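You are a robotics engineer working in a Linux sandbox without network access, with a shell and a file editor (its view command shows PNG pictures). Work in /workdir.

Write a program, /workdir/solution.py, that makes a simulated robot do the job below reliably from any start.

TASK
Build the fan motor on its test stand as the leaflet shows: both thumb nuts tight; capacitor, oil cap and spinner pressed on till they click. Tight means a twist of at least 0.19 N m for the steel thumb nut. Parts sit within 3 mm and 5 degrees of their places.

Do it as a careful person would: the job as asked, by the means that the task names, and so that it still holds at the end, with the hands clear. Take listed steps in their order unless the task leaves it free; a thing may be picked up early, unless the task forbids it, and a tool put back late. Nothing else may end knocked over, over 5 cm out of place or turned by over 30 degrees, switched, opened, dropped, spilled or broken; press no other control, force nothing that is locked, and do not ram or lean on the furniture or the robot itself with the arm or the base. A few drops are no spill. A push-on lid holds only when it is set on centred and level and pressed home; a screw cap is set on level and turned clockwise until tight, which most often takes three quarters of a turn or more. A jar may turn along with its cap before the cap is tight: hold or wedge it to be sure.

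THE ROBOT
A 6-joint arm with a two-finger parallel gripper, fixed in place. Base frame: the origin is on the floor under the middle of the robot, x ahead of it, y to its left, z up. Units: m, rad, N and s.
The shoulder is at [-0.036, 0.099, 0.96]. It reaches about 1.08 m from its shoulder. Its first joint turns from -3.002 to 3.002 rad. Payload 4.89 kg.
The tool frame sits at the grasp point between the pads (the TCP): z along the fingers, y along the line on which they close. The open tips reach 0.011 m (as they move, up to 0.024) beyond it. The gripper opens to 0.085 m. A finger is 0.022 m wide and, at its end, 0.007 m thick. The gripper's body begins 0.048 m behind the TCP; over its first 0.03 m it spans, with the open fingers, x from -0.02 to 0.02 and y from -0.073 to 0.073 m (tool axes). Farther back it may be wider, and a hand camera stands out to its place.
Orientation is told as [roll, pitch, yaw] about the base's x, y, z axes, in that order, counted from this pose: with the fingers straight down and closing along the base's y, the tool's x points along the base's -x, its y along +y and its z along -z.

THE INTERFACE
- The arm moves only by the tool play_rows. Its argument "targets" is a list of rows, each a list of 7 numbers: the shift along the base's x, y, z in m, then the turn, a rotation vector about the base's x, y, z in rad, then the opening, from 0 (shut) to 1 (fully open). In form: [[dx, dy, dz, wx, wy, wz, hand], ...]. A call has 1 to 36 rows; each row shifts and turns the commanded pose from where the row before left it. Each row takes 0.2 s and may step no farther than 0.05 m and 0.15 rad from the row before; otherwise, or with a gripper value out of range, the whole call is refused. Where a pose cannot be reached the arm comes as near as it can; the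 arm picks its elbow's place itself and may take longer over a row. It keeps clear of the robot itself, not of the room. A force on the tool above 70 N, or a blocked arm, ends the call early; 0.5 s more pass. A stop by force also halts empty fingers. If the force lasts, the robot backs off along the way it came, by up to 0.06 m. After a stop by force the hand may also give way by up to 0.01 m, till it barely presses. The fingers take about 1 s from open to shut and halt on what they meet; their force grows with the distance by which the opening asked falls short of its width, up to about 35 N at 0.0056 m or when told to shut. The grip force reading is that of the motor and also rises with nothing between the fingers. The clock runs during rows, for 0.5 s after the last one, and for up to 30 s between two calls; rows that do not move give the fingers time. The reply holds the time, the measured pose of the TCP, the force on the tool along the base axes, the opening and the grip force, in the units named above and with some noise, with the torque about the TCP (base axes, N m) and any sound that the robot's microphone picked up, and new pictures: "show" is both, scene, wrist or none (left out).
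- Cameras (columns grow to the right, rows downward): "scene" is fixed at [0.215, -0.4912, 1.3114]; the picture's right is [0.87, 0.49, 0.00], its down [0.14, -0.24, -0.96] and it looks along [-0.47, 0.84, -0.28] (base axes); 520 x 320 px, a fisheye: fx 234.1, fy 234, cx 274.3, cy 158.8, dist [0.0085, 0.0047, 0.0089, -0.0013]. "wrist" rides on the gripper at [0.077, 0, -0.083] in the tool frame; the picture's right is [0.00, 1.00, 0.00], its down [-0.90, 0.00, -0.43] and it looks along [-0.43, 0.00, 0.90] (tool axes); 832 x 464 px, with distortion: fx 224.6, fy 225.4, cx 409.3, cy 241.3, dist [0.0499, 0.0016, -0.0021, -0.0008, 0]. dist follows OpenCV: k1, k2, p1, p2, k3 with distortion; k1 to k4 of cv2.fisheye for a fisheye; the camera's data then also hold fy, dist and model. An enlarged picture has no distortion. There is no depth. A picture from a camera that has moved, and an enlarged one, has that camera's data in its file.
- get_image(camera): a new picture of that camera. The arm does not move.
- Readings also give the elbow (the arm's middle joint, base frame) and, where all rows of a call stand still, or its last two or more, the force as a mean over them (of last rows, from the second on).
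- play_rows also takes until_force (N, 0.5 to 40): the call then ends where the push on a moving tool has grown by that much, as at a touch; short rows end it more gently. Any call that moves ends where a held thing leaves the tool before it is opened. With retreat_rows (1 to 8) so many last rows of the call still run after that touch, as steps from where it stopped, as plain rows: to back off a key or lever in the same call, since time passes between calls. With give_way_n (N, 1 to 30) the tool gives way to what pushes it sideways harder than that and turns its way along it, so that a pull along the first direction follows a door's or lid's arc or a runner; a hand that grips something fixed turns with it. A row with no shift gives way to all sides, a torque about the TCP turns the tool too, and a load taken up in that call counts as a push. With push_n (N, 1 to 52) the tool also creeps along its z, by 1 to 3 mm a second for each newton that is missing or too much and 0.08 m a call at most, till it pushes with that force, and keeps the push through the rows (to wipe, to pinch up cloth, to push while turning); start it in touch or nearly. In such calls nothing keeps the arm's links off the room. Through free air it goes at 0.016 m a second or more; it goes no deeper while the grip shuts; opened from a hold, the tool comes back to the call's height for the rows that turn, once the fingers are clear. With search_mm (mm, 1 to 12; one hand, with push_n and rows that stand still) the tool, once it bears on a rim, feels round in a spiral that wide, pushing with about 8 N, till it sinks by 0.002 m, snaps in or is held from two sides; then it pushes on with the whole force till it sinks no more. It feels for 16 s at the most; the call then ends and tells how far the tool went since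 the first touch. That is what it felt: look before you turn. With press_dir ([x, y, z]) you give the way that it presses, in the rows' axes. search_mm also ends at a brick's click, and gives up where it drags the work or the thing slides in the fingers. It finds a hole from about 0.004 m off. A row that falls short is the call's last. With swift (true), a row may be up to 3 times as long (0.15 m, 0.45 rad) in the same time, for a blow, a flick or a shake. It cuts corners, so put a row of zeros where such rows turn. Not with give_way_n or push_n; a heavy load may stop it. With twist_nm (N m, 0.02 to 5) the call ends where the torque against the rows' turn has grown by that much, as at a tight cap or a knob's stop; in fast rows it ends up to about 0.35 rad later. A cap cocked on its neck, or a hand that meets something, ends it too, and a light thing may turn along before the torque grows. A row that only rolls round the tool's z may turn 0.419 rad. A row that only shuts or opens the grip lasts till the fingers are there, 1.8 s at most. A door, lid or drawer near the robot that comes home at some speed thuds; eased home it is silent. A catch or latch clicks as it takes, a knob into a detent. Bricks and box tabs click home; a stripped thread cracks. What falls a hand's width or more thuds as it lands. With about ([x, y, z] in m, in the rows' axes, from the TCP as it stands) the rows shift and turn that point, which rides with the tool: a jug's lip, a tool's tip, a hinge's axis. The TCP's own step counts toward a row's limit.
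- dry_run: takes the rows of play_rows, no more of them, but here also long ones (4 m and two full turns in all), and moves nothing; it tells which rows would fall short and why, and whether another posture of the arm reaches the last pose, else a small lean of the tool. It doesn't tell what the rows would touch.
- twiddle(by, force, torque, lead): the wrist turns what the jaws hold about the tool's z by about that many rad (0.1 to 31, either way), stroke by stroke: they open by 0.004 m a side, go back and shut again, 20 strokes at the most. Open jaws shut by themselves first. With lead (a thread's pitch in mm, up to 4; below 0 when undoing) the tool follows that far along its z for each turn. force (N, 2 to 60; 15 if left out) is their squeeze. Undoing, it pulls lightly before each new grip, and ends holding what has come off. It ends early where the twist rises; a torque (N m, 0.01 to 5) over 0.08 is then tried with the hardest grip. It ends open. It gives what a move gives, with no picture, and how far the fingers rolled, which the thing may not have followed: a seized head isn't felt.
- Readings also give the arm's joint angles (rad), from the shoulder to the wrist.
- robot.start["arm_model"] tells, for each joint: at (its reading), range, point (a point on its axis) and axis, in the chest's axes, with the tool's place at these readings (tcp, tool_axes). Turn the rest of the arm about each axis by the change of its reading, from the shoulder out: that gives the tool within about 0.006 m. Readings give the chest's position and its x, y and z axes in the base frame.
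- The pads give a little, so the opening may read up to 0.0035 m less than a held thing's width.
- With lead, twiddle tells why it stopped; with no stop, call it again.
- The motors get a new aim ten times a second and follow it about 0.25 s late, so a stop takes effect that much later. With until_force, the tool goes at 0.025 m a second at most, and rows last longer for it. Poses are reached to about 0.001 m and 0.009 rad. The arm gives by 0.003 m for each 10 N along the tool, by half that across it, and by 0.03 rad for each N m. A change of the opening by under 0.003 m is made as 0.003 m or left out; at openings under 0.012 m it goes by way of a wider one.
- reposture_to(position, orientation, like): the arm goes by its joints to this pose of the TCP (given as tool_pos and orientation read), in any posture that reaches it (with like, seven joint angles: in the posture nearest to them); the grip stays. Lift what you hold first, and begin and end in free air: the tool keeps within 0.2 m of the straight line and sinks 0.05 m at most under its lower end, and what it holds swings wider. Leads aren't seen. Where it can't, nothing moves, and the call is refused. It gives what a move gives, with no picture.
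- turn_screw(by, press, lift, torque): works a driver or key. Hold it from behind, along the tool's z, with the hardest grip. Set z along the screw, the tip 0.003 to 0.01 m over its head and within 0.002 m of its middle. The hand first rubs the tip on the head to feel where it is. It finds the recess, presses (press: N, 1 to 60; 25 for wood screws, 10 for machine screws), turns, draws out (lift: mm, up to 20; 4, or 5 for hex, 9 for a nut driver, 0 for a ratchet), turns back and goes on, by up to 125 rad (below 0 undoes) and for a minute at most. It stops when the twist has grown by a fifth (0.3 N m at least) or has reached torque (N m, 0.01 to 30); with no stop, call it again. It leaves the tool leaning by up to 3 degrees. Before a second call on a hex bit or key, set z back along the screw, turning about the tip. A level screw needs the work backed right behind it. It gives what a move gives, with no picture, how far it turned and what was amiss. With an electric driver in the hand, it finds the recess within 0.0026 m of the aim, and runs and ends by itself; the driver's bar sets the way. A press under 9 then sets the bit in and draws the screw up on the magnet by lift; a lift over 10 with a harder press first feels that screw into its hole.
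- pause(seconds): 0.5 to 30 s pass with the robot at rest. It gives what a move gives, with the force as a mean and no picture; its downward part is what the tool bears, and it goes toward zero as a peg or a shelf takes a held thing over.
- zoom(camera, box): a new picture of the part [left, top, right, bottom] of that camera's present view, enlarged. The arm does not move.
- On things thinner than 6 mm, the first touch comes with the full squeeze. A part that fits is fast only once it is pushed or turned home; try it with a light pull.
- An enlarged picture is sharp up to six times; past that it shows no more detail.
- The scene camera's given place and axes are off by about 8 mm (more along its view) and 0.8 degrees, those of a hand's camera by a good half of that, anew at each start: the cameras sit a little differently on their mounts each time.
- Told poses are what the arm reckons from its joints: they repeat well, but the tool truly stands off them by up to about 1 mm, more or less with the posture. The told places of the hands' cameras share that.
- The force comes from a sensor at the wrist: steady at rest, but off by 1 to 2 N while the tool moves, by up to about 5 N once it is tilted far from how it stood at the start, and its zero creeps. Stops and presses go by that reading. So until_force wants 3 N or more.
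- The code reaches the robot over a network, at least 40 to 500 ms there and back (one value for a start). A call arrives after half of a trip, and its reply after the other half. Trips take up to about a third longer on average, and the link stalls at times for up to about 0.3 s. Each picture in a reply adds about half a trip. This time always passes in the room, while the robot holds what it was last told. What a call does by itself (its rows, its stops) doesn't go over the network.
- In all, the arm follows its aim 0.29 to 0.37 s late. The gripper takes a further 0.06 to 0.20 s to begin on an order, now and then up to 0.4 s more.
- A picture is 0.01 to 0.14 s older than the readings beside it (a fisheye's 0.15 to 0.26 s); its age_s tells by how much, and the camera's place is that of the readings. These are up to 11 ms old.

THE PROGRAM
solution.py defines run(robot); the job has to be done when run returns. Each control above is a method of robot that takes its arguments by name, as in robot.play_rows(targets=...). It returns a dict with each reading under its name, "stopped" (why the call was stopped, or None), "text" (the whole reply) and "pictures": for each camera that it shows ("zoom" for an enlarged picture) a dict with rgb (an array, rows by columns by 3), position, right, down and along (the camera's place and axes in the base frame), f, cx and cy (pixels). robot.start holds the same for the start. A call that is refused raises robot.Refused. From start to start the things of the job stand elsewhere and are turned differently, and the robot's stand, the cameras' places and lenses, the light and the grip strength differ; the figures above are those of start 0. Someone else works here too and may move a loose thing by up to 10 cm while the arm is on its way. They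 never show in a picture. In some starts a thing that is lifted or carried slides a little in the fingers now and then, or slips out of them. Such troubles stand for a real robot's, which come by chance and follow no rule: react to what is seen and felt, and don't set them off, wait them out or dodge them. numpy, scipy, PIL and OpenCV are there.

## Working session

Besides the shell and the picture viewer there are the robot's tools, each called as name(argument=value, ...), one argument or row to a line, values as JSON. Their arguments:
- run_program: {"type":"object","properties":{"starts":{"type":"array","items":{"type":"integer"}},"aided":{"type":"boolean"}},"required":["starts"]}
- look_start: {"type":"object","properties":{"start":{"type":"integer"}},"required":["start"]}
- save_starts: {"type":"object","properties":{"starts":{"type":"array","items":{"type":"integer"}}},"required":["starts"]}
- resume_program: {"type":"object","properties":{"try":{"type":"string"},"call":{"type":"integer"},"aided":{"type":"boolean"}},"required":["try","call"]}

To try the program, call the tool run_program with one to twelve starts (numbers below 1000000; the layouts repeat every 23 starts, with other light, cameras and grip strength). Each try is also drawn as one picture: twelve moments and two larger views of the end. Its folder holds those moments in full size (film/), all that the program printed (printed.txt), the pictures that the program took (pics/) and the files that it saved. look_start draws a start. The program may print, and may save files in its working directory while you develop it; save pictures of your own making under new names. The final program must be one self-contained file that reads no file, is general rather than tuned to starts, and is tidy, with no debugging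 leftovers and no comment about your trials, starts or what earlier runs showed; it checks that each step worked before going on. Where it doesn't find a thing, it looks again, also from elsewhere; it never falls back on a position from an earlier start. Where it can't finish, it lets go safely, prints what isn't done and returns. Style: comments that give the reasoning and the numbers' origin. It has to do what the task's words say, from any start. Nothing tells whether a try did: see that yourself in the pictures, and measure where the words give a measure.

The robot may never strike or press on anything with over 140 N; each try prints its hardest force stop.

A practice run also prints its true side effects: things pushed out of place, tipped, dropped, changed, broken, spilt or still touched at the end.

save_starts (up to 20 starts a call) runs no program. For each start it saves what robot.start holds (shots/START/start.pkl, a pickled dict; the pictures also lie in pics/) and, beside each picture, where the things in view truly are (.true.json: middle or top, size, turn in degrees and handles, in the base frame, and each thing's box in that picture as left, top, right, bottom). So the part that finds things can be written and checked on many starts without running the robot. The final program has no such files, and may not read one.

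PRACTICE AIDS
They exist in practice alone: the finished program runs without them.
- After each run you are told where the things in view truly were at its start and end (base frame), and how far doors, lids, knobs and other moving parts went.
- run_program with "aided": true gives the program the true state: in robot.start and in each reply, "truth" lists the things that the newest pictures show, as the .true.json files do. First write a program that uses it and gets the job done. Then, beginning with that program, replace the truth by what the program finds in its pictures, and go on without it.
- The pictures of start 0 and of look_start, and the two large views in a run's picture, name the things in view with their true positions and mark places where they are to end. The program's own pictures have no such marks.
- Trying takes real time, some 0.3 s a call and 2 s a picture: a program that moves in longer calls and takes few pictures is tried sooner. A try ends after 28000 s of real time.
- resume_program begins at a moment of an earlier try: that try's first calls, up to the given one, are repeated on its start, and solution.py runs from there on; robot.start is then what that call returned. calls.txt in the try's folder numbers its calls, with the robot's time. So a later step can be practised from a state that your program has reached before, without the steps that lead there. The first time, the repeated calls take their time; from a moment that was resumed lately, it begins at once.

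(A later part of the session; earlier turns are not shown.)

```bash
cd /workdir && cat src/40_shape.py src/50_parts.py
```

```text
# -------------------------------------------------------------------- shapes

def circle(r, z, x=0.0, count=48):
    return np.array([x, 0, z]) + r * heading(np.arange(count + 1) * 2 * np.pi / count)


def octagon(length, width, chamfer=0.0):
    a, b = length / 2, width / 2
    half = [(a, chamfer - b), (a, b - chamfer), (a - chamfer, b), (chamfer - a, b)]
    half = np.array(half if chamfer else half[:2])
    return np.vstack([half, -half])


def beads(line, spacing, least=1):
    """Evenly spaced points along a polyline, and the stretch of line that each stands for."""
    run = np.r_[0, np.cumsum(np.linalg.norm(np.diff(line, axis=0), axis=1))]
    marks = np.linspace(0, run[-1], 2 * max(int(np.ceil(run[-1] / spacing)), least) + 1)
    points = np.stack([np.interp(marks, run, line[:, k]) for k in range(3)], -1)
    return points[1::2], np.diff(points[::2], axis=0)


class Shape:
    """A thing as upright tubes (x, y, radius, low, high), convex blocks (outline, low, high),
    a dome (radius, low, high) and further lines that show on it; given in mm, kept in m."""

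    def __init__(self, tubes=(), blocks=(), dome=None, lines=(), sheets=()):
        self.tubes = np.reshape(tubes, (-1, 5)) * MM
        self.blocks = [(outline * MM, low * MM, high * MM) for outline, low, high in blocks]
        self.dome = None if dome is None else np.array(dome) * MM
        self.sheets = [sheet * MM for sheet in sheets]
        lines = [line * MM for line in lines] + self.sheets
        for x, y, r, low, high in self.tubes:
            lines += [circle(r, z) + [x, y, 0] for z in ((low,) if dome else (low, high))]
        for outline, low, high in self.blocks:
            for a, b in zip(outline, np.roll(outline, -1, 0)):
                corners = np.array([[*a, low], [*b, low], [*b, high], [*a, high]])
                lines += [corners[:2], corners[1:3], corners[2:]]
        self.skin, self.sparse = self.cover(2 * MM), self.cover(4 * MM)
        low, high = self.skin.min(0), self.skin.max(0)
        self.height, self.middle = high[2], (low + high) / 2
        self.radius = np.linalg.norm(self.skin - self.middle, axis=1).max()
        self.spacing = np.clip(self.radius / 9, 1.2 * MM, 4 * MM)
        marks = [beads(line, self.spacing, min(len(line) // 3, 16)) for line in lines]
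        self.points, self.along = map(np.vstack, zip(*marks))
        self.axes = [beads(np.array([[x, y, low], [x, y, high]]), self.spacing)
                     for x, y, _, low, high in self.tubes]

    def cover(self, spacing):
        """Points all over the surface."""
        def hull(rim, low, high):
            rings = [rim * [1, 1, 0] + z * UP for z in
                     np.linspace(low, high, int((high - low) / spacing) + 2)]
            return [beads(ring, spacing)[0] for ring in rings] + lid(rings[0]) + lid(rings[-1])

        def lid(rim):
            middle = rim[:-1].mean(0)
            count = int(np.linalg.norm(rim - middle, axis=1).max() / spacing) + 1
            return [beads(middle + (rim - middle) * k / count, spacing)[0]
                    for k in range(1, count + 1)]

        points = [ring for sheet in self.sheets for ring in lid(sheet)]
        for x, y, r, low, high in self.tubes:
            points += hull(circle(r, 0) + [x, y, 0], low, high)
        for outline, low, high in self.blocks:
            points += hull(np.pad(np.vstack([outline, outline[:1]]), ((0, 0), (0, 1))), low, high)
        if self.dome is not None:
            r, low, high = self.dome
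            points += [beads(circle(r * np.cos(a), low + (high - low) * np.sin(a)), spacing)[0]
                       for a in np.linspace(0.2, 1.5, 7)]
        return np.vstack(points)

    def edges(self, eye):
        """Points and stretches of the edges seen from an eye; hidden ones have no length."""
        eye = eye[..., None, :]
        lead = eye.shape[:-2]
        points, along = [self.points], [self.along]
        for (x, y, r, _, _), (up, stretch) in zip(self.tubes, self.axes):
            dx, dy = eye[..., 0] - x, eye[..., 1] - y
            graze = np.arccos(np.minimum(r / np.hypot(dx, dy), 1))
            points += [up + r * heading(np.arctan2(dy, dx) + side * graze) for side in (-1, 1)]
            along += [stretch] * 2
        if self.dome is not None:
            r, low, high = self.dome
            size = np.array([r, r, high - low])
            sight = (eye - low * UP) / size
            far = np.linalg.norm(sight, axis=-1, keepdims=True)
            axes = np.swapaxes(frame(sight[..., 0, :], np.array([0.6, 0.8, 0.01])), -1, -2)
            rim, stretch = (v @ axes * np.sqrt(1 - far ** -2) for v in beads(circle(1, 0), 0.13))
            rim = rim + sight / far ** 2
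            points.append(rim * size + low * UP)
            along.append(stretch * size * (rim[..., 2:] > 0))
        points, along = (np.concatenate([np.broadcast_to(p, lead + p.shape[-2:]) for p in part], -2)
                         for part in (points, along))
        return points, along * ~self.hides(points, eye)[..., None]

    def contains(self, points, grow):
        """Whether each point lies within the tubes and blocks, grown by so much."""
        z, inside = points[..., 2], np.zeros(points.shape[:-1], bool)
        for x, y, r, low, high in self.tubes:
            inside |= (np.hypot(points[..., 0] - x, points[..., 1] - y) < r + grow) & (
                z > low - grow) & (z < high + grow)
        for outline, low, high in self.blocks:
            normals = unit(np.roll(outline, -1, 0) - outline)[:, ::-1] * [1, -1]
            inside |= (points[..., :2] @ normals.T < dot(outline, normals) + grow).all(-1) & (
                z > low - grow) & (z < high + grow)
        return inside

    def hides(self, points, eye, skin=0.15 * MM):
        """Whether the line from each point to the eye runs through the shape."""
        x, y, z = np.moveaxis(points, -1, 0)
        dx, dy, dz = np.moveaxis(eye - points, -1, 0) + 1e-9
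        hidden = np.zeros(dx.shape, bool)

        def crosses(low, high, enter, leave):
            a, b = (low + skin - z) / dz, (high - skin - z) / dz
            return (np.maximum(np.maximum(np.minimum(a, b), enter), 0)
                    < np.minimum(np.minimum(np.maximum(a, b), leave), 1))

        for cx, cy, r, low, high in self.tubes:
            a, b = dx * dx + dy * dy, (x - cx) * dx + (y - cy) * dy
            half = np.sqrt(np.maximum(b * b - a * ((x - cx) ** 2 + (y - cy) ** 2 - (r - skin) ** 2), 0))
            hidden |= crosses(low, high, (-b - half) / a, (-b + half) / a)
        for outline, low, high in self.blocks:
            enter, leave = 0.0, 1.0
            for corner, (ey, ex) in zip(outline, unit(np.roll(outline, -1, 0) - outline) * [-1, 1]):
                rate = dx * ex + dy * ey
                t = ((corner[0] - x) * ex + (corner[1] - y) * ey - skin) / rate
                enter = np.maximum(enter, np.where(rate < 0, t, 0))
                leave = np.minimum(leave, np.where(rate > 0, t, 1))
            hidden |= crosses(low, high, enter, leave)
        return hidden


def hidden(view, points, screens):
    """Which points the fingers or some (shape, pose) pairs hide in a view."""
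    return np.any([np.zeros(len(points), bool)] + [
        shape.hides(apply(inv(T), points), at(inv(T), view.eye)) for shape, T in (*screens, *view.screens)], 0)


def visible_edges(view, shape, T, screens=()):
    """The edges that a view shows, in the shape's own frame."""
    points, along = shape.edges(at(inv(T), view.eye))
    shown = along.any(1) & view.shows(view.project(apply(T, points)), -10)
    if shown.any():
        shown[shown] = ~hidden(view, apply(T, points[shown]), screens)
    return points[shown], along[shown]


def outline_in(view, T, points, along):
    """Edges in a view: their points, pixels, normals and lengths in pixels."""
    pixels = view.project(apply(T, points))
    run = (view.project(apply(T, points + 0.01 * along)) - pixels) * 100
    length = np.linalg.norm(run, axis=-1) * view.shows(pixels)
    return apply(T, points), pixels, unit(run[..., ::-1] * [-1, 1]), length


def nearest_edge(view, pixels, normals, reach):
    """Along each normal: how many pixels off the likeliest edge lies, and how clear it is (0..1)."""
    offsets = np.arange(-reach - 2, reach + 3.0)
    line = pixels[:, None] + offsets[:, None] * normals[:, None]
    left, middle, right = (sample(view.tone, line + k * normals[:, None, ::-1] * [-1, 1])
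                           for k in (-2, 0, 2))
    tone = (left + middle + right) / 3
    across = np.linalg.norm(tone[:, 3:-1] - tone[:, 1:-3], axis=2)
    along = np.linalg.norm((right - left)[:, 2:-2], axis=2) / 2
    # Grain makes steps of up to 0.025; an edge more than some 25 degrees askew is another one.
    clear = np.clip((across - 0.025) / 0.1, 0, 1) * np.clip(2.5 - 4 * along / (across + 1e-6), 0, 1)
    # The edge's place is read on the plain scale; the logarithm would draw it to the dark side.
    slope = np.linalg.norm(np.exp(tone[:, 2:]) - np.exp(tone[:, :-2]), axis=2)
    clear *= (slope[:, 1:-1] >= slope[:, :-2]) & (slope[:, 1:-1] > slope[:, 2:])
    best = (clear * np.exp(-(offsets[2:-2] / reach) ** 2)).argmax(1)
    rows = np.arange(len(best))
    fine = peak_offset(*(slope[rows, best + k] for k in range(3)))
    return best - reach + np.clip(fine, -0.5, 0.5), clear[rows, best]


def fit_edges(shape, T, views, reach=3 * MM, stiffness=None, screens=(), rounds=7):
    """Draws a pose onto the edges in the views; returns it with the edges' support.

    stiffness holds the pose to its start: one over the expected error, for three shifts and
    three turns in the base frame. screens are (shape, pose) pairs that may hide it.
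    The support is the share of its edges that the views bear out.
    """
    hold = np.diag([1 / 0.03] * 3 + [1 / 0.5] * 3) if stiffness is None else stiffness
    hold = hold.T @ hold
    moved = np.zeros(6)
    for k, band in enumerate(np.r_[np.geomspace(reach, 0.5 * MM, rounds - 1), 0.5 * MM]):
        if k % 4 == 0:
            edges = [visible_edges(view, shape, T, screens) for view in views]
        centre = at(T, shape.middle)
        terms, found, total = [], 0.0, 0.0
        for view, shown in zip(views, edges):
            if len(shown[0]) < 8:
                continue
            outline = outline_in(view, T, *shown)
            points, pixels, normals, length = (v[outline[3] > 0.3] for v in outline)
            if len(points) < 8:
                continue
            scale = view.scale(centre)
            width = max(band * scale, 2.0)
            off, clear = nearest_edge(view, pixels, normals, int(np.ceil(width)))
            flat = (pixels - view.centre) / view.f
            pull = np.c_[normals, -dot(normals, flat)] @ view.pose[:3, :3].T * view.scale(points)[:, None]
            terms.append((np.c_[pull, np.cross(points - centre, pull)], off, clear * length, width, scale))
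            found += np.sum(length / scale * clear * np.exp(-(off / (0.6 * width)) ** 2))
            total += np.sum(length / scale)
        step = np.zeros(6)
        for _ in range(4):
            H, g = hold.copy(), -hold @ moved
            for J, off, weight, width, scale in terms:
                # Each edge point counts as good to 0.5 mm for each millimetre of its length.
                w = weight / (1 + ((off - J @ step) / (0.35 * width)) ** 2) / scale ** 3 / (0.5 * MM) ** 2 / MM
                H += (J.T * w) @ J
                g += (J.T * w) @ off
            step = np.linalg.solve(H, g)
        moved += step
        T = pose(turn(step[3:]), centre + step[:3]) @ shift(*-centre) @ T
    # A few stray edges must not vouch for a thing that is all but hidden.
    return T, found / max(total, 0.035 * len(views))


def play_of(shape, T, pivot, shifts, turns):
    """The stiffness for fit_edges of a pose that may be off by these shifts, and by these
    rotation vectors about a pivot, and hardly in any other way."""
    lever = at(T, shape.middle) - pivot
    moves = np.array([[*s, 0, 0, 0] for s in shifts] + [[*np.cross(t, lever), *t] for t in turns])
    return np.linalg.inv(np.linalg.cholesky(moves.T @ moves + np.diag([0.1 * MM] * 3 + [0.002] * 3) ** 2))


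def edge_responses(view, centre, cell, half):
    """Around a point, at one pixel to the cell: how clearly an edge runs each of eight ways."""
    k = 1 / (cell * view.scale(centre))
    corner = view.project(centre) - half / k
    tone = cv2.GaussianBlur(view.tone, (0, 0), 0.4 / k) if k < 0.7 else view.tone
    tone = cv2.warpAffine(tone, k * np.c_[np.eye(2), -corner], (2 * half + 1,) * 2,
                          borderMode=cv2.BORDER_REPLICATE)
    gx, gy = (cv2.Sobel(tone, cv2.CV_32F, *d) / 4 for d in ((1, 0), (0, 1)))
    xx, xy, yy = dot(gx, gx), dot(gx, gy), dot(gy, gy)
    clear = np.clip((np.sqrt(xx + yy) - 0.04) / 0.14, 0, 1)
    maps = []
    for c, s, _ in heading(np.arange(8) * np.pi / 8):
        share = (c * c * xx + 2 * c * s * xy + s * s * yy) / (xx + yy + 1e-9)
        found = np.float32(clear * share ** 6)
        maps.append(0.4 * found + 0.6 * cv2.dilate(found, np.ones((3, 3))))
    return np.uint8(255 * np.array(maps)), corner, k


def scan(shape, turns, core, centre, span, views, keep=4):
    """Tries a shape in all these turns, with its core anywhere within span of a centre."""
    cell = np.clip(shape.radius / 18, 0.8 * MM, 3 * MM)
    steps = int(np.ceil(span / cell))
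    offsets = cell * np.mgrid[(slice(-steps, steps + 1),) * 3].reshape(3, -1).T
    offsets = offsets[np.linalg.norm(offsets, axis=1) <= 1.05 * steps * cell]
    poses = pose(turns, centre - turns @ core)
    scores = np.zeros((len(poses), len(offsets)), np.float32)
    reach = steps + 2
    for view in views:
        half = int(1.3 * (shape.radius + np.linalg.norm(core - shape.middle)) / cell) + reach
        maps, corner, k = edge_responses(view, centre, cell, half)
        patches = np.lib.stride_tricks.sliding_window_view(maps, (2 * reach + 1,) * 2, (1, 2))
        moves = (view.project(centre + offsets) - view.project(centre)) * k
        du, dv = np.clip(np.rint(moves).astype(int) + reach, 0, 2 * reach).T
        for first in range(0, len(poses), 200):
            lot = poses[first:first + 200]
            _, pixels, normals, length = outline_in(view, lot, *shape.edges(at(inv(lot), view.eye)))
            # Each outline is thinned to 64 points, evenly by length.
            run = np.cumsum(length, axis=1)
            picks = (run[:, None] < run[:, -1:, None] * (np.arange(64)[:, None] + 0.5) / 64).sum(2)
            pixels, normals = (np.take_along_axis(v, picks[..., None], 1) for v in (pixels, normals))
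            way = np.rint(np.arctan2(normals[..., 1], normals[..., 0]) * 8 / np.pi).astype(int) % 8
            u, v = np.clip(np.rint((pixels - corner) * k).astype(int) - reach, 0, 2 * (half - reach)).T
            share = patches[way, v.T, u.T].sum(1, dtype=np.uint16)[:, dv, du] / (64 * 255)
            scores[first:first + 200] += (share - 0.25) * np.sqrt(run[:, -1:] * k)
    place, best = scores.argmax(1), scores.max(1)
    poses[:, :3, 3] += offsets[place]
    probes = apply(poses, shape.middle + shape.radius * np.array([[0, 0, 0], [1, 0, 0], [0, 0, 1]]))
    chosen = []
    while len(chosen) < keep and np.isfinite(best).any():
        chosen.append(best.argmax())
        best[np.linalg.norm(probes - probes[chosen[-1]], axis=2).max(1) < 0.4 * shape.radius] = -np.inf
    return poses[chosen]


# ----------------------------------------------------------------- the parts
# Sizes in mm, measured on the parts themselves. Each part's origin is the middle of its foot
# as it sits in the motor, and brackets and stator have their holes on the x axis.

STUDS = (-36, 36)
SOCKET = (64, -40)


class Kind:
    """A kind of part.

    colour, patch: it shows a patch of this colour and radius (mm) around its core.
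    clear: the share of its edges that shows at least when it is in plain view.
    folds: it looks the same after a turn about z by 2 pi / folds (0: by any turn).
    reversible: it may go in either way up. fixed: it stands flat on the bench.
    vague: by how many degrees the pictures may mislead about its tilt.
    """

    def __init__(self, name, shape, colour, patch, clear, folds=0, reversible=False, fixed=False,
                 core=None, vague=2.5):
        self.name, self.shape, self.colour = name, shape, colour
        self.patch, self.clear, self.vague = patch * MM, clear, vague * DEG
        self.folds, self.reversible, self.fixed = folds, reversible, fixed
        self.core = shape.middle if core is None else core * MM * UP
        # Ranges of tilt, in lots; the likelier lots are searched first.
        if fixed:
            lots = [[(0, 0)]]
        elif folds:
            lots = [[(0, 20)], [(20, 60)], [(60, 100)]] + [[(100, 180)]] * (not reversible)
        else:
            lots = [[(0, 0), (0, 180)]]
        self.tilts = [np.array(lot) * DEG for lot in lots]

    def turns(self, least, most):
        """Rotations that cover all tilts between two angles, finely enough for a scan."""
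        fine = np.clip(6 * MM / self.shape.radius, 4 * DEG, 15 * DEG)
        step = 1.8 * fine if self.folds else fine
        most = min(most, 90 * DEG) if self.reversible else most
        axes = [np.cos(tilt) * UP + np.sin(tilt) * heading(azimuth)
                for tilt in np.linspace(least, most, int(np.ceil((most - least) / step)) + 1)
                for azimuth in np.linspace(0, 2 * np.pi, int(2 * np.pi * np.sin(tilt) / step) + 1, False)]
        tilts = swing(UP, np.array(axes) + [1e-6, 0, 0])
        yaws = np.arange(0, 2 * np.pi / self.folds, fine) if self.folds else np.zeros(1)
        return (tilts[:, None] @ spin(yaws)[:, :3, :3]).reshape(-1, 3, 3)


def ring(radius, height, bore):
    return Shape([(0, 0, radius, 0, height)], lines=[circle(bore, 0), circle(bore, height)])


def bracket(plate, posts):
    """A plate 6 thick with a bearing seat on top and a post round each hole."""
    seat = plate + 12
    return Shape([(x, 0, 7, *posts) for x in STUDS] + [(0, 0, 12, plate + 6, seat)],
                 [(octagon(88, 36), plate, plate + 6)],
                 lines=[circle(3.45, z, x) for x in STUDS for z in (0, max(posts[1], plate + 6))]
                 + [circle(8.05, seat), circle(4.7, plate)])


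def blade(quarter):
    edge = np.array([(13, 5.6, 5.3), (30, 20.4, 5.7), (47, 34.4, 6.8), (59, 37.2, 7.3),
                     (69.3, 27.6, 4.7), (74.2, 15, 2.5)])
    rim = np.vstack([edge[:1], edge * [1, -1, -1], [(76, 0, 0)], edge[::-1]]) + 10.5 * UP
    return apply(spin(quarter * np.pi / 2), rim)


STAND = Kind("test stand", Shape(
    [(x, 0, 2.9, 13, 103.5) for x in STUDS] + [(*SOCKET, 16.5, 13, 23.8)],
    [(octagon(169.6, 120), 0, 13)], lines=[circle(13.2, 23.8) + [*SOCKET, 0]]),
    "slate", 60, 0.58, folds=1, fixed=True, core=4)
# The two boards that the parts are laid out on, with their pegs, rails, posts and block.
BOARDS = (
    Kind("stator board", Shape(
        [(x, -100, 2.5, 9, 17) for x in (-90, -30, 30, 90)] + [(x, -35, 7, 9, 15) for x in (-90, -30)],
        [(octagon(240, 249.6), 0, 9)] + [(octagon(8, 50) + (x, -35), 9, 16) for x in (38, 82)]),
        "pine", 90, 0.4, folds=1, fixed=True, core=2),
    Kind("rotor board", Shape(
        [(-90, 0.5, 3, 9, 17), (40, 55.5, 2.7, 9, 19.5)],
        [(octagon(249.6, 269), 0, 9), (octagon(50, 50) + (-90, 76), 9, 30.5)],
        lines=[circle(6.5, 30.5) + (-90, 76, 0)]), "pine", 90, 0.4, folds=1, fixed=True, core=2))
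CAPACITOR = Kind("capacitor", Shape(
    [(0, 0, 13, 0.6, 39.3)], lines=[circle(13, 21.6), circle(13, 32), circle(11.1, 39.9)]),
    "blue", 20, 0.62)
MOUNT = Kind("rubber mount", ring(9, 14, 3.4), "grey", 9, 0.7, reversible=True)
REAR = Kind("red bracket", bracket(0, (6, 24)), "red", 30, 0.65, folds=2, core=8)
BEARING = Kind("bearing", ring(7.8, 14, 4.1), "bronze", 8, 0.7, reversible=True)
FELT = Kind("felt ring", ring(14, 7, 8.1), "white", 14, 0.8, reversible=True)
STATOR = Kind("stator", Shape(
    [(0, 0, 27.7, 0.5, 7), (0, 0, 27.7, 25, 31.5)], [(octagon(86, 58, 15), 7, 25)],
    lines=[circle(3.45, z, x) for x in STUDS for z in (7, 25)] + [circle(21.3, z) for z in (0.5, 31.5)]),
    "copper", 34, 0.55, folds=2, reversible=True, core=20)
ROTOR = Kind("rotor", Shape(
    [(0, 0, 3.6, 0, 19), (0, 0, 18.6, 19, 43), (0, 0, 3.8, 43, 81), (0, 0, 2.7, 81, 120)]),
    "grey", 22, 0.47, core=33)
SPACER = Kind("spacer", ring(7.1, 11, 4.2), "yellow", 8, 0.7, reversible=True)
FRONT = Kind("silver bracket", bracket(15, (0, 15)), "grey", 30, 0.62, folds=2, core=16)
NUT = Kind("thumb nut", Shape(
    [(0, 0, 7, 0, 8), (0, 0, 12.5, 8, 19)], lines=[circle(3.2, 0), circle(3.2, 19)]),
    "grey", 12, 0.68, core=13)
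CAP = Kind("oil cap", Shape(
    [(0, 0, 17.15, 0, 17)], lines=[circle(4.8, 17), circle(14.5, 0)]), "grey", 17, 0.75)
FAN = Kind("fan blade", Shape(
    [(0, 0, 15, 0, 28)], lines=[circle(3, 0), circle(3, 28)], sheets=[blade(k) for k in range(4)]),
    "teal", 65, 0.62, folds=4, core=5)
SPINNER = Kind("spinner", Shape(
    [(0, 0, 11, 0, 11.5)], dome=(11, 11.5, 20.3), lines=[circle(3, 0)]), "white", 11, 0.62,
    vague=22)

# The kit in the order of search: bold and plain things first, so that they cannot be taken for others.
KIT = ((FAN, 1), (REAR, 1), (CAPACITOR, 1), (SPACER, 1), (FELT, 2), (STATOR, 1), (FRONT, 1),
       (CAP, 1), (ROTOR, 1), (NUT, 2), (MOUNT, 2), (SPINNER, 1), (BEARING, 2))
```

```bash
cd /workdir && cat src/55_find.py src/70_steps.py
```

```text
# ------------------------------------------------------------- finding parts
# A colour is told by a = log(red / green) and b = log(green / blue). Shade hardly changes
# them, and a colour cast only shifts them; they are shifted back until felt is at (0, 0).

LEVEL = np.diag([30, 30, 30, 1e5, 1e5, 2.0])    # holds a fit upright
FLAT = np.diag([30, 30, 1e5, 1e5, 1e5, 2.0])    # and at its height, too
BENCH_COLOUR = np.array([0.40, 0.43])
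STAND_COLOUR = np.array([-0.13, -0.03])
COLOURS = {
    "slate": lambda a, b: (abs(a + 0.135) < 0.05) & (abs(b + 0.03) < 0.065),
    "grey": lambda a, b: (abs(a + 0.005) < 0.075) & (abs(b + 0.105) < 0.09),
    "white": lambda a, b: (abs(a) < 0.07) & (abs(b - 0.02) < 0.085),
    "red": lambda a, b: (a > 0.45) & (b < 0.25 * a),
    "teal": lambda a, b: (a < -0.3) & (abs(b + 0.05) < 0.15),
    "blue": lambda a, b: b < -0.3,
    "yellow": lambda a, b: (abs(a - 0.15) < 0.19) & (b > a + 0.45),
    "bronze": lambda a, b: (a > 0.25) & (b > a + 0.19) & (b < a + 0.7),
    "copper": lambda a, b: (a > 0.5) & (b > 0.55 * a) & (b < a + 0.2),
    "pine": lambda a, b: (abs(a - 0.16) < 0.1) & (abs(b - 0.27) < 0.15),
    "wood": lambda a, b: (a > 0.085) & (b > 0.45 * a + 0.08),
}


def chroma(rgb):
    tone = np.log(cv2.GaussianBlur(rgb.astype(np.float32), (0, 0), 1.3) + 8)
    return tone[..., :2] - tone[..., 1:]


def cast_by_bench(pictures):
    """The colour cast, from the commonest brown in some pictures: that of the bench top."""
    colours = np.vstack([chroma(rgb)[::4, ::4].reshape(-1, 2) for rgb in pictures])
    middle = BENCH_COLOUR + [0.05, 0.12]    # workshop light is warm
    for radius in (0.2, 0.15, 0.1):
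        near = np.linalg.norm(colours - middle, axis=1) < radius
        middle = np.median(colours[near], axis=0) if near.any() else middle
    return middle - BENCH_COLOUR


def cast_by_stand(views, stand):
    """The colour cast, more exactly, from the stand's plain plate."""
    spots = apply(stand, np.mgrid[-70:71:10, -45:46:10, 13:14].reshape(3, -1).T * MM)
    seen = [sample(chroma(view.rgb), view.project(spots)[None])[0][view.shows(view.project(spots))]
            for view in views]
    return np.median(np.vstack(seen), axis=0) - STAND_COLOUR


def paints(rgb, cast):
    """For each colour, the pixels that have it. Glare has no colour: it is steel or pale pine."""
    a, b = np.moveaxis(chroma(rgb) - cast, -1, 0)
    masks = {name: np.uint8(test(a, b)) for name, test in COLOURS.items()}
    masks["grey"] |= (rgb.min(2) > 240) | (rgb.min(2) > 215) & masks["white"]
    pale = (rgb[..., 0] > 235) & (b > 0.12)
    masks["pine"] |= pale
    masks["ground"] = masks["wood"] | masks["slate"] | pale
    return masks


def disc(radius):
    return cv2.getStructuringElement(cv2.MORPH_ELLIPSE, (2 * int(radius) + 1,) * 2)


def silhouette(view, points, grow):
    """The pixels that a thing covers, from the points of its skin."""
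    mask = np.zeros(view.rgb.shape[:2], np.uint8)
    pixels = view.project(points)
    shown = view.shows(pixels, 0)
    if shown.any():
        u, v = np.rint(pixels[shown]).astype(int).T
        mask[v, u] = 1
        mask = cv2.dilate(mask, disc((grow + 1.3 * MM) * view.scale(points[shown].mean(0))))
    return mask


def best_views(views, point, radius, most=5):
    """The views that show the most of a ball, from as many sides as can be."""
    def margin(view):
        pixel = view.project(point)
        return min(*pixel, *(view.size - pixel)) / abs(view.scale(point)) / radius

    left, chosen = sorted((v for v in views if margin(v) > 0.3), key=margin, reverse=True), []
    while left and len(chosen) < most:
        chosen.append(max(left, key=lambda v: min(margin(v), 1) * min(
            [angle(v.eye - point, other.eye - point) for other in chosen] + [0.5])))
        left.remove(chosen[-1])
    return chosen


class Thing:
    """A part, a board or the stand, where it is."""

    def __init__(self, kind, T, support=1.0):
        self.kind, self.pose, self.support = kind, T, support
        self.fitted = False

    @property
    def centre(self):
        return at(self.pose, self.kind.core)

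    @property
    def skin(self):
        return apply(self.pose, self.kind.shape.skin)


def screens(point, radius, things):
    """The things that may hide something of this radius at this point."""
    return [(t.kind.shape, t.pose) for t in things if t.kind not in BOARDS and np.linalg.norm(
        at(t.pose, t.kind.shape.middle) - point) < t.kind.shape.radius + radius + 0.02]


def spot_stand(view, bench):
    """Where a wide view shows a slate patch in a ring of wood, and how clearly (0 to 1)."""
    paint, middle = paints(view.rgb, cast_by_bench([view.rgb])), view.on_level(view.size / 2, bench)
    grid = Grid(middle - 0.6, middle + 0.6, 5 * MM)
    score = 1
    for mask, kernel in ((paint["slate"], disc(11)),
                         (paint["wood"] | paint["pine"], disc(28) - np.pad(disc(22), 6))):
        score = score * cv2.filter2D(np.float32(view.from_above(mask, grid, bench)), -1, kernel / kernel.sum())
    _, best, _, cell = cv2.minMaxLoc(score)
    return best, grid.points(cell, bench)


class Search:
    """Looks for parts in a set of views: colour proposes a place, and edges decide."""

    def __init__(self, views, bench, cast, known=(), stray=0.17, sought=None):
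        """Parts are sought no farther than stray from the boards and the stand. With a kind
        that is sought alone, its colour counts even on top of known things."""
        self.views, self.bench, self.known, self.stray = views, bench, [], stray
        self.spared = sought.colour if sought and sought.colour != "grey" else None
        corners = np.vstack([view.footprint(bench) for view in views])
        middle = np.median(corners, axis=0)
        self.grid = Grid(np.maximum(corners.min(0), middle - 0.65),
                         np.minimum(corners.max(0), middle + 0.65), 2 * MM)
        self.paint = {view: paints(view.rgb, cast) for view in views}
        self.taken = {view: np.zeros(view.rgb.shape[:2], np.uint8) for view in views}
        for thing in known:
            self.add(thing)
        self.backdrop = {view: self.wide_areas(view) for view in views}

    def add(self, thing):
        """Takes a thing as known. Parts may lie on a board, the stand's plate or the fan."""
        self.known.append(thing)
        if thing.kind not in (FAN, *BOARDS):
            skin = thing.skin[thing.kind.shape.skin[:, 2] > (15 * MM if thing.kind is STAND else -1)]
            for view in self.views:
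                covered = silhouette(view, skin, 1 * MM)
                if self.spared not in (None, thing.kind.colour):
                    covered &= ~self.paint[view][self.spared]
                self.taken[view] |= covered

    @property
    def ceiling(self):
        """No part rests higher than this: on the highest known thing, or on the rotor board's block."""
        return max([self.bench + 32 * MM] + [t.skin[:, 2].max() + 2 * MM for t in self.known if t.fitted])

    def wide_areas(self, view):
        """What is not wood and is wider than any part: floor, mat, leaflet, the hand itself."""
        cell = 3 * MM * view.scale(view.on_level(view.size / 2, self.bench))
        other = 1 - (self.paint[view]["ground"] | self.taken[view])
        other = cv2.resize(np.float32(other), None, fx=1 / cell, fy=1 / cell, interpolation=cv2.INTER_AREA)
        wide = np.uint8(cv2.GaussianBlur(other * (1 - cv2.resize(
            self.paint[view]["teal"], other.shape[::-1])), (0, 0), 8) > 0.66)
        joined = cv2.morphologyEx(np.uint8(other > 0.5), cv2.MORPH_OPEN, disc(1))
        for _ in range(24):
            wide = cv2.dilate(wide, np.ones((3, 3))) & joined
        return cv2.resize(cv2.dilate(wide, disc(1)), tuple(view.size), interpolation=cv2.INTER_NEAREST)

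    def share(self, masks, z, grid=None):
        """For each cell at height z, the share of the views in which it is marked."""
        grid = grid or self.grid
        seen, marked = np.zeros((2, *grid.shape), np.float32)
        for view, mask in zip(self.views, masks):
            part, cells = grid.window(view.footprint(z))
            if min(part.shape) > 0:
                flat = view.from_above(mask + 1, part, z)
                seen[cells] += flat > 0
                marked[cells] += flat > 1
        return marked / (seen + 0.5) * (seen > 1)

    def seeds(self, kind):
        """Places where the views agree on a patch of the part's colour and size, clearest first."""
        masks = [self.paint[view][kind.colour] & ~self.taken[view] for view in self.views]
        if kind.colour in ("grey", "white"):
            masks = [mask & ~self.backdrop[view] for view, mask in zip(self.views, masks)]
        levels = np.arange(self.bench + 8 * MM, self.ceiling + 32 * MM, 4 * MM)
        sigma, strength = 0.6 * kind.patch / self.grid.cell, []
        for z in levels:
            agreed = self.share(masks, z) ** 2
            strength.append(cv2.GaussianBlur(agreed, (0, 0), sigma)
                            - cv2.GaussianBlur(agreed, (0, 0), 2 * sigma))
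        level, best = np.argmax(strength, axis=0), np.max(strength, axis=0)
        peaks = (best == cv2.dilate(best, np.ones((2 * int(1.5 * sigma) + 1,) * 2))) & (best > 0.004)
        seeds = [self.grid.points([u, v], levels[level[v, u]])
                 for v, u in sorted(np.argwhere(peaks), key=lambda cell: -best[tuple(cell)])]
        homes = np.vstack([thing.skin[::20] for thing in self.known if thing.kind.fixed])
        return [seed for seed in seeds if np.linalg.norm(homes - seed, axis=1).min() < self.stray]

    def slab(self, kind):
        """The stand or a board, or None: each large patch of its colour is tried turned four ways."""
        agreed = self.share([self.paint[view][kind.colour] for view in self.views], self.bench + 0.01)
        agreed = cv2.morphologyEx(np.uint8(agreed > 0.4), cv2.MORPH_OPEN, disc(3))
        fits = []
        for contour in cv2.findContours(agreed, cv2.RETR_EXTERNAL, cv2.CHAIN_APPROX_NONE)[0]:
            middle, size, yaw = cv2.minAreaRect(contour)
            middle = self.grid.points(middle, self.bench)
            free = all(np.linalg.norm(t.centre - middle) > 0.1 for t in self.known if t.kind.fixed)
            if min(size) * self.grid.cell < 1.2 * kind.patch or not free:
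                continue
            views = best_views(self.views, middle, kind.patch, 8)
            rough = [shift(*middle) @ spin(yaw * DEG + k * np.pi / 2) for k in range(4)]
            rough += list(scan(kind.shape, kind.turns(0, 0), kind.core, middle + kind.core, 0.03, views))
            for T in rough:
                T[2, 3] = self.bench
                fits.append(fit_edges(kind.shape, T, views, 8 * MM, FLAT, rounds=8))
        if fits:
            T, support = fit_edges(kind.shape, max(fits, key=lambda fit: fit[1])[0], self.views, 3 * MM, FLAT)
            if support > 0.6 * kind.clear:
                return Thing(kind, T, support)
        return None

    def stands_out(self, thing, views):
        """Whether a thing shows its colour, and the bench or something known shows around it."""
        contrast, ground = [], []
        for view in views:
            inner = silhouette(view, thing.skin, 0) > self.taken[view]
            outer = silhouette(view, thing.skin, 7 * MM) > silhouette(view, thing.skin, 2 * MM)
            if inner.any() and outer.any():
                paint = self.paint[view]
                contrast.append(paint[thing.kind.colour][inner].mean() - paint[thing.kind.colour][outer].mean())
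                ground.append((paint["ground"] | paint["teal"] | self.taken[view])[outer].mean())
        return len(ground) > 0 and np.mean(contrast) > 0.06 and np.mean(ground) > 0.35

    def settle(self, kind, T, views):
        """Fits a rough pose; what nearly stands upright is also tried as standing quite upright."""
        shape, hiding = kind.shape, screens(at(T, kind.core), kind.shape.radius, self.known)
        reach = max(2 * MM, shape.radius / 14)
        things = [Thing(kind, *fit_edges(shape, T, views, reach, screens=hiding))]
        T = things[0].pose
        if angle(T[:3, 2], UP) < kind.vague:
            T = pose(swing(T[:3, 2], UP) @ T[:3, :3], at(T, kind.core)) @ shift(*-kind.core)
            T, support = fit_edges(shape, T, views, reach, LEVEL, hiding)
            things.append(Thing(kind, T, support + 0.03))
        return [t for t in things if self.bench - 2 * MM < t.skin[:, 2].min() < self.ceiling]

    def match(self, kind, seed, tilts, views, guesses=()):
        """The pose near a seed whose edges the views bear out best, or None."""
        poses = list(guesses)
        for least, most in tilts:
            poses += list(scan(kind.shape, kind.turns(least, most), kind.core,
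                               seed - min(0.25 * kind.patch, 8 * MM) * UP, 4 * MM + 0.4 * kind.patch,
                               views, 4 if most else 1))
        return max((thing for T in poses for thing in self.settle(kind, T, views)),
                   key=lambda thing: thing.support, default=None)

    def recognise(self, kind, seed, tilts, guesses=()):
        """A part of this kind near a seed, or None."""
        views = best_views(self.views, seed, kind.patch)
        best = self.match(kind, seed, tilts, views, guesses) if len(views) > 1 else None
        if best and best.support > 0.55 * kind.clear and self.stands_out(best, views):
            return best
        return None

    def find(self, kind, count, thorough):
        """Up to count parts of a kind: only clear ones, or else the best at any tilt."""
        if kind.fixed:
            return [thing for thing in [self.slab(kind)] if thing]
        seeds, found = self.seeds(kind), []
        for tilts in kind.tilts if thorough else kind.tilts[:1]:
            for seed in seeds[:count + (3 if kind.folds else 6)]:
                thing = self.recognise(kind, seed, tilts)
                if thing is None:
                    continue
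                rivals = [t for t in found if np.linalg.norm(t.centre - thing.centre) < kind.patch]
                if all(rival.support < thing.support for rival in rivals):
                    found = [t for t in found if t not in rivals] + [thing]
                found.sort(key=lambda t: -t.support)
                if len(found) >= count and found[count - 1].support > kind.clear:
                    return found[:count]
        return [thing for thing in found if thorough or thing.support > kind.clear][:count]

    def complete(self, wanted):
        """Adds what is lacking of (kind, count) pairs. Doubtful things are left till the end,
        when everything that they might be taken for is known."""
        for thorough in (False, True):
            for kind, count in wanted:
                lacking = count - sum(thing.kind is kind for thing in self.known)
                for thing in self.find(kind, lacking, thorough) if lacking > 0 else ():
                    self.add(thing)


# ---------------------------------------------------------------- the leaflet

class Step:
    """A part and its place on the stand, in mm.

    z: the height of its foot when it is home. entry: the same when it first meets stud, shaft
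    or seat. slides: it may be let go this far above home, where the palm would meet the stud's
    or the shaft's end, and slides the rest. turns: the last stretch, which it is screwed down.
    """

    def __init__(self, kind, z, entry, x=0, y=0, on_shaft=False, slides=0, clicks=False, turns=0):
        self.kind, self.on_shaft, self.clicks = kind, on_shaft, clicks
        self.place = shift(x * MM, y * MM, z * MM)
        self.rise, self.slides, self.turns = (entry - z) * MM, slides * MM, turns * MM

    def goals(self, stand):
        """Where the part may be let go, with the costs."""
        above = np.arange(0, self.slides + 1e-6, 4 * MM)
        return [(stand @ self.place @ shift(z=self.turns + z) @ likenesses(self.kind), (z > 0) + 60 * z)
                for z in above]


ROTOR_STEP = Step(ROTOR, 29.5, 57.5)
STEPS = (
    Step(CAPACITOR, 13.5, 23.5, *SOCKET, clicks=True),
    *(Step(MOUNT, 13.5, 104, x, slides=16) for x in STUDS),
    Step(REAR, 27.5, 104),
    Step(BEARING, 33.2, 39.5),
    Step(FELT, 39.5, 47.2),
    Step(STATOR, 45, 97),
    ROTOR_STEP,
    Step(SPACER, 72.5, 150, on_shaft=True, slides=12),
    Step(FRONT, 69.5, 135, on_shaft=True),
    *(Step(NUT, 91, 104, x, turns=5.3) for x in STUDS),
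    Step(BEARING, 91, 150, on_shaft=True),
    Step(FELT, 97, 150, on_shaft=True),
    Step(CAP, 90.3, 150, on_shaft=True, clicks=True),
    Step(FAN, 111.2, 150, on_shaft=True),
    Step(SPINNER, 141, 150, on_shaft=True, clicks=True))
```

```bash
cd /workdir && cat src/60_room.py
```

```text
# --------------------------------------------------------- room for the hand

class Hand:
    """The hand in the tool frame, with its fingers anywhere between two openings (mm).

    Sizes of fingers and palm are those of the robot's description; links, camera and the
    housings behind them were measured in pictures of the hand.
    """

    def __init__(self, narrow, wide):
        def pair(depth, inner, outer, low, high):
            outline = octagon(depth, outer - inner)
            return [(outline + (0, side * (inner + outer) / 2), low, high) for side in (-1, 1)]

        front, back = tip_reach(np.array([narrow, wide]) * MM) / MM
        inner, outer = narrow / 2, wide / 2
        self.fingers = Shape(blocks=pair(22, inner, outer + 7.5, back - 9, front)
                             + pair(22, inner, outer + 14, back - 38, back - 9))
        self.body = Shape([(0, 0, 38, -200, -92)], pair(40, inner + 2, outer + 33, -48, back - 38) + [
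            (octagon(40, 132 + wide / 4), -92, -48), (octagon(25, 28) + (-42.5, 0), -119, -83),
            (octagon(64, 28) + (68, 0), -115, -83)])
        corners = [[*corner, front * MM] for block in self.fingers.blocks[:2] for corner in block[0]]
        # Lots of points, each with the step in Terrain.MARGINS that it starts at. The few
        # corners of the tips come first, since they rule out most poses.
        self.lots = [(np.array(corners), 0), (self.fingers.cover(4 * MM), 0), (self.body.cover(10 * MM), 2)]


hand_of = lru_cache(maxsize=None)(Hand)
ANY_HAND = Hand(0, FULL_OPENING / MM)


class Ground:
    """The bench without the kit: its height with what stands on it, and where it is bare."""

    def __init__(self, kin, search, middle):
        self.level, views = search.bench, search.views
        self.grid = grid = Grid(middle - 0.62, middle + 0.62, 1.5 * MM)

        def agreed(mask_of, least_width):
            masks = [np.uint8(mask_of(view, search.paint[view])) for view in views]
            cells = np.uint8(search.share(masks, self.level, grid) > 0.5)
            cells = cv2.morphologyEx(cells, cv2.MORPH_CLOSE, disc(4))
            return cv2.morphologyEx(cells, cv2.MORPH_OPEN, disc(least_width / 2 / grid.cell))

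        # The leaflet and the old fan's housing are brighter in all colours than wood is in red.
        bright = 0.85 * np.median([np.median(view.rgb[..., 0]) for view in views])
        tall = agreed(lambda v, paint: search.backdrop[v] & ~paint["teal"] & (v.rgb.min(2) > bright), 0.012)
        boxes = agreed(lambda v, paint: search.backdrop[v] & paint["red"], 0.03)
        self.bare = agreed(lambda v, paint: paint["wood"], 0.02)
        # Seen from the robot, tall things hide all behind their foot. Behind it they are taken
        # to rise like the leaflet, which leans back by 20 degrees and is 0.26 m high.
        polar = dict(center=tuple(grid.cells(kin.base)), maxRadius=1000)
        tall, bare = (cv2.warpPolar(mask, (1000, 3600), flags=cv2.WARP_FILL_OUTLIERS, **polar)
                      for mask in (tall, self.bare))
        behind = np.cumsum(np.maximum.accumulate(tall & (np.cumsum(bare, 1) > 60), 1), 1) * grid.cell
        rise = cv2.warpPolar(np.float32(np.minimum(behind / np.tan(20 * DEG), 0.28)), grid.shape[::-1],
                             flags=cv2.WARP_INVERSE_MAP | cv2.WARP_FILL_OUTLIERS, **polar)
        self.top = np.float32(self.level + np.maximum(rise, 0.06 * boxes))


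class Terrain:
    """The height of everything on the bench, cell by cell. All counts as solid down to the
    bench, so from a pose that has room the way straight up is free as well."""

    MARGINS = np.array([1.5, 3, 4.5, 7.5, 10.5, 15]) * MM    # sideways
    HEADROOM = np.array([1.5, 1.5, 2, 2.5, 4, 6]) * MM       # and upward, with each of them
    JOINT = 0.058                                            # radius of the wrist's housings

    def __init__(self, kin, ground, things):
        self.kin, self.ground, self.grid, self.top = kin, ground, ground.grid, ground.top.copy()
        for thing in things:
            skin = thing.skin
            np.maximum.at(self.top.ravel(), self.index(skin), skin[:, 2])
        self.top = cv2.morphologyEx(self.top, cv2.MORPH_CLOSE, np.ones((3, 3)))
        self.limits = [(cv2.dilate(self.top, disc(round(margin / self.grid.cell))) + headroom).ravel()
                       for margin, headroom in zip(self.MARGINS, self.HEADROOM)]
        span = 2 * int(self.JOINT / self.grid.cell) + 1
        self.joint_limit = cv2.dilate(self.top, np.ones((span, span))).ravel() + self.JOINT

    def index(self, points):
        rows, columns = self.grid.shape
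        u, v = (np.clip((points[..., k] - self.grid.origin[k]) / self.grid.cell + 0.5, 0, size - 1)
                .astype(int) for k, size in enumerate((columns, rows)))
        return v * columns + u

    def room(self, poses, lots):
        """For each tool pose, how many of four growing margins hand and arm keep."""
        centre, wrist, beside, elbow = self.kin.solve(poses)[2]
        joints = np.stack([centre, wrist, (wrist + beside) / 2]
                          + [beside + k * (elbow - beside) for k in (0, 0.2, 0.4)], 1)
        room = 4 * (joints[..., 2] > self.joint_limit[self.index(joints)]).all(1)
        # This is the planner's inner loop: single precision, and straight into cell numbers.
        rows, columns = self.grid.shape
        to_cells = np.diag([1 / self.grid.cell] * 2 + [1, 1]) @ shift(*(self.grid.cell / 2 - self.grid.origin))
        placing = np.float32(np.swapaxes(to_cells @ poses, 0, 1)[:3])
        for points, first in lots:
            alive, points = np.flatnonzero(room), np.float32(np.c_[points, np.ones(len(points))].T)
            for chunk in np.array_split(alive, len(alive) * points.shape[1] // 50000 + 1):
                u, v, z = placing[:, chunk] @ points
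                cells = np.int32(v.clip(0, rows - 1)) * columns + np.int32(u.clip(0, columns - 1))
                for level in (3, 2, 1, 0):
                    hit = (z <= self.limits[first + level].take(cells)).any(1)
                    chunk, z, cells = chunk[hit], z[hit], cells[hit]
                    room[chunk] = np.minimum(room[chunk], level)
        return room

    def rate(self, poses, lots, rise, budget=np.inf):
        """The cost of tool poses: infinite where they collide, where the arm cannot also reach so
        far above them, or beyond a budget. One unit is a slight drawback, five a grave one."""
        flat = poses.reshape(-1, 4, 4)
        budget = np.broadcast_to(budget, poses.shape[:-2]).ravel()
        lean = angle(flat[:, :3, 2], -UP)
        cost = np.where(lean < 72 * DEG, 1.5 * (lean / (45 * DEG)) ** 3, np.inf)
        fit = np.flatnonzero(cost < budget)
        raised = shift(z=rise) @ flat[fit]
        joints, left, _ = self.kin.solve(raised)
        cost[fit] += np.where(self.kin.reaches(flat[fit]) & self.kin.reaches(raised),
                              0.2 * abs(joints[:, 5]) + 2 * np.maximum(1 - left / 0.025, 0), np.inf)
        fit = cost < budget
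        cost[fit] += np.array([np.inf, 4, 1.5, 0.5, 0])[self.room(flat[fit], lots)]
        return np.where(fit, cost, np.inf).reshape(poses.shape[:-2])

    def free_spots(self, radius, count=4):
        """Bare places in easy reach where a part may be put down, with their costs."""
        flat = self.ground.bare & (self.top < self.ground.level + 3 * MM)
        free = cv2.distanceTransform(flat, cv2.DIST_L2, 5)[::6, ::6].ravel() * self.grid.cell
        spots = self.grid.points(np.argwhere(np.ones_like(flat[::6, ::6]))[:, ::-1] * 6, self.ground.level)
        reach = np.linalg.norm((spots - self.kin.base)[:, :2], axis=1)
        cost = np.where(free > radius + 0.02, 25 * np.maximum(0.11 - free, 0) + 8 * abs(reach - 0.72), np.inf)
        chosen = []
        while len(chosen) < count and cost.min() < 4:
            chosen.append((spots[cost.argmin()], cost.min()))
            cost[np.linalg.norm(spots - chosen[-1][0], axis=1) < 0.08] = np.inf
        return chosen


# -------------------------------------------------------------------- grasps

GAP = 3.5    # mm between an open pad and the part


class Grip:
    """A way to pinch a part, in mm: across its y between two heights, where it is so wide and
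    flat for such a length; or, endwise, across its z on faces of that width.

    give: how far a soft part is squashed. cost: as in Terrain.rate.
    """

    def __init__(self, kind, width, low, high, length=0, give=0, endwise=False, cost=0):
        self.kind, self.length, self.endwise, self.cost = kind, length, endwise, cost
        self.face = 0.7 * np.array([width, width]) if endwise else np.array([length, high - low])
        self.frame = pose(turn([np.pi / 2 * endwise, 0, 0]), (low + high) / 2 * MM * UP)
        width = high - low if endwise else width
        self.span = (width - give, width + 2 * GAP)
        self.width, self.opening = width * MM, (width + 2 * GAP) * MM
        # Only when told to shut do the fingers press with their whole force.
        self.shut = (width - give) * MM if give else 0.0

    @property
    def hand(self):
        return hand_of(*self.span)

    @cached_property
    def grasps(self):
        """Tool poses in the part's frame and their costs, best first."""
        pitches = np.array([0, 6, 12, 18, 25, 32, 40, 48, 55, 62, 68, 75, 90, 105, 120, 135, 150, 165])
        pitches = np.r_[pitches, -pitches[1:], 180] if self.kind.folds or not self.endwise else [0, 180]
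        pitch, aside, depth = (v.ravel() for v in np.meshgrid(
            np.multiply(pitches, DEG), np.arange(-12, 13, 3.0), np.arange(-15, 22, 1.0)))
        axes = turn(np.outer(np.pi - pitch, [0, 1, 0]))
        tips = aside[:, None] * axes[..., 0] + depth[:, None] * axes[..., 2]
        # Where the face meets the pad, which is 22 wide and 37 long.
        across, up = (9j, 13j) if self.face[0] else (1j, 41j)
        face = np.mgrid[-0.5:0.5:across, 0:1, -0.5:0.5:up].reshape(3, -1).T * np.insert(self.face, 1, 0)
        x, z = (axes[..., k] @ face.T - reach[:, None] for k, reach in ((0, aside), (2, depth)))
        met = (abs(x) < 11) & (z < 0) & (z > -37)
        overlap = np.where(met, face[:, 2], -99).max(1) - np.where(met, face[:, 2], 99).min(1)
        off = abs(np.sum(x * met, 1)) / np.maximum(met.sum(1), 1)
        cost = (self.cost + 0.4 * (min(self.face[1], 13) - np.minimum(overlap, 13)) + 0.12 * off
                + 0.03 * (abs(aside) + abs(depth - self.face[1] / 2)) + 0.8 * abs(pitch) * (not self.endwise))
        good = (overlap >= 3.2) & (off < 7.5) & (z.max(1) > -self.face[1] - 6) & (z.min(1) < -3)
        grasps = self.frame @ pose(axes[good], tips[good] * MM) @ shift(z=-tip_reach(self.width))
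        # What hangs behind the fingers cannot be seen by the hand camera.
        cost = cost[good] + 80 * np.maximum(-at(inv(grasps), self.kind.shape.middle)[:, 0] - 8 * MM, 0)
        if self.endwise or self.kind.folds and not self.length:
            # The hand may come round the other way, and on a round hub from any side.
            turns = [pose(turn([np.pi, 0, 0]), 2 * self.frame[:3, 3])] if self.endwise else spin(
                np.arange(45, 360 / self.kind.folds, 45) * DEG)
            grasps = np.vstack([grasps] + [T @ grasps for T in turns])
            cost = np.tile(cost, len(turns) + 1)
        order = np.argsort(cost)
        return grasps[order], cost[order]

    def fits(self, grasps):
        """Whether the hand meets the part with the pads' faces only."""
        hand = hand_of(self.width / MM + 1, self.span[1])
        skin = apply(inv(grasps), self.kind.shape.sparse)
        return ~(hand.fingers.contains(skin, 0.3 * MM) | hand.body.contains(skin, 2 * MM)).any(-1)


GRIPS = (
    Grip(CAPACITOR, 26, 1, 39), Grip(CAPACITOR, 26, 0, 40, endwise=True),
    Grip(MOUNT, 18, 0, 14, give=4.5), Grip(MOUNT, 18, 0, 14, give=4, endwise=True),
    Grip(REAR, 36, 0, 6, length=88), Grip(REAR, 24, 6, 12, cost=2), Grip(REAR, 24, 0, 12, endwise=True, cost=3),
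    Grip(BEARING, 15.6, 0, 14), Grip(BEARING, 15.6, 0, 14, endwise=True),
    Grip(FELT, 28, 0, 7, give=4.5), Grip(STATOR, 58, 7, 25, length=56),
    Grip(ROTOR, 5.4, 81, 120), Grip(ROTOR, 7.6, 43, 81), Grip(ROTOR, 37.2, 19, 43),
    Grip(SPACER, 14.2, 0, 11), Grip(SPACER, 14.2, 0, 11, endwise=True),
    Grip(FRONT, 36, 15, 21, length=88), Grip(FRONT, 24, 21, 27, cost=2),
    Grip(FRONT, 24, 15, 27, endwise=True, cost=3),
    Grip(NUT, 25, 8, 19), Grip(NUT, 14, 0, 19, endwise=True),
    Grip(CAP, 34.3, 0, 17), Grip(FAN, 30, 0, 28), Grip(SPINNER, 22, 0, 11.5))

Move = namedtuple("Move", "cost price grip start pick goal place")


def likenesses(kind, flips=False):
    """The moves that leave a part looking the same."""
    turns = spin(np.linspace(0, 2 * np.pi, kind.folds or 24, endpoint=False))
    if flips and kind.reversible:
        return np.vstack([turns, turns @ pose(turn([np.pi, 0, 0]), kind.shape.height * UP)])
    return turns


def way_out(tool):
    """The steepest way up that runs along the pads, so that open fingers leave a part untouched."""
    closing = tool[..., :3, 1]
    return unit(UP - closing * closing[..., 2:])


def best_move(terrain, thing, goals, rise, shunned=()):
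    """The best way to take a thing to one of some (poses, cost) goals in one grasp, or None.

    The arm must reach so far above the goal, too. Picks like the shunned ones are avoided.
    """
    def rate(poses, grip, rise, budget):
        slant = abs(poses[..., 2, 1])
        cost = terrain.rate(poses, grip.hand.lots, rise, budget - 6 * slant) + 6 * slant
        askew = np.isfinite(cost) & (slant > 0.1)
        backed = pose(p=0.02 * way_out(poses[askew])) @ poses[askew]
        cost[askew] += np.where(terrain.room(backed, grip.hand.lots) > 0, 0, np.inf)
        return cost

    starts = thing.pose @ likenesses(thing.kind, flips=True)
    ends = np.vstack([poses for poses, _ in goals])
    prices = np.concatenate([[price] * len(poses) for poses, price in goals])[:, None]
    best = None
    for grip in (grip for grip in GRIPS if grip.kind is thing.kind):
        for first in range(0, len(grip.grasps[0]), 40):
            grasps, cost = (v[first:first + 40] for v in grip.grasps)
            # Gains of less than a fifth of a unit are not worth the search.
            budget = (best.cost - 0.2 if best else np.inf) - cost
            if budget[0] < prices.min():
                break
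            picks = starts[:, None] @ grasps
            taking = rate(picks, grip, 0.035, budget - prices.min())
            for tried in shunned:
                taking += 3 * (np.linalg.norm(picks[..., :3, :3] - tried[:3, :3], axis=(2, 3)) < 0.6)
            usable = np.flatnonzero(np.isfinite(taking).any(0))
            giving = prices + rate(ends[:, None] @ grasps[usable], grip, rise,
                                   budget[usable] - taking[:, usable].min(0) - prices)
            total = cost[usable] + taking[:, usable].min(0) + giving.min(0)
            for n in total.argsort():
                if total[n] < (best.cost if best else np.inf) and grip.fits(grasps[usable[n]]):
                    k = usable[n]
                    i, j = taking[:, k].argmin(), giving[:, n].argmin()
                    best = Move(total[n], prices[j, 0], grip, starts[i], picks[i, k], ends[j], ends[j] @ grasps[k])
    return best


def stopovers(terrain, thing):
    """Poses in which a part may be put down to be taken anew, with their costs."""
    kind, goals = thing.kind, []
    yaws = spin(np.arange(0, 360, 15) * DEG)
    for spot, cost in terrain.free_spots(kind.shape.radius):
        attitudes = [] if kind is ROTOR else [(yaws, 0)]
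        if not kind.folds and kind.shape.height < 21 * MM:
            # A squat part topples beyond some 45 degrees, so from 25 it settles on its foot.
            attitudes += [(yaws @ pose(turn([0, side * 25 * DEG, 0])), 1.5) for side in (-1, 1)]
        for aside in (-45, 0, 45):
            # Failing that it may lie with its top toward the robot, where a leaning hand comes from.
            facing = terrain.kin.azimuth(spot) + np.pi + aside * DEG
            lying = (spin(facing - np.arctan2(*thing.pose[1::-1, 2])) @ thing.pose if kind.folds
                     else pose(frame(heading(facing), UP)))
            attitudes.append((lying @ likenesses(kind), 6 + abs(aside) / 45))
        for poses, price in attitudes:
            foot = at(poses, kind.shape.middle)
            foot[:, 2] = apply(poses[0], kind.shape.sparse)[:, 2].min()
            goals.append((pose(p=spot - foot) @ poses, cost + price))
    return goals


def plan(terrain, thing, goals, rise, shunned=()):
    """The next move toward some goals, and whether it gets there; else it is a stopover."""
    direct = best_move(terrain, thing, goals, rise, shunned)
    # A part whose tilt cannot be seen well is first stood on the bench, which sets it upright.
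    sure = thing.kind.vague < 5 * DEG or angle(thing.pose[:3, 2], UP) < 1 * DEG
    if direct and direct.cost < 9 and sure:
        return direct, True
    stop = best_move(terrain, thing, stopovers(terrain, thing), 0.03, shunned)
    if stop and direct and sure:
        onward = best_move(terrain, Thing(thing.kind, stop.goal), goals, rise)
        if not onward or stop.cost - stop.price + onward.cost > direct.cost:
            stop = None
    return (stop, False) if stop else (direct, True)
```

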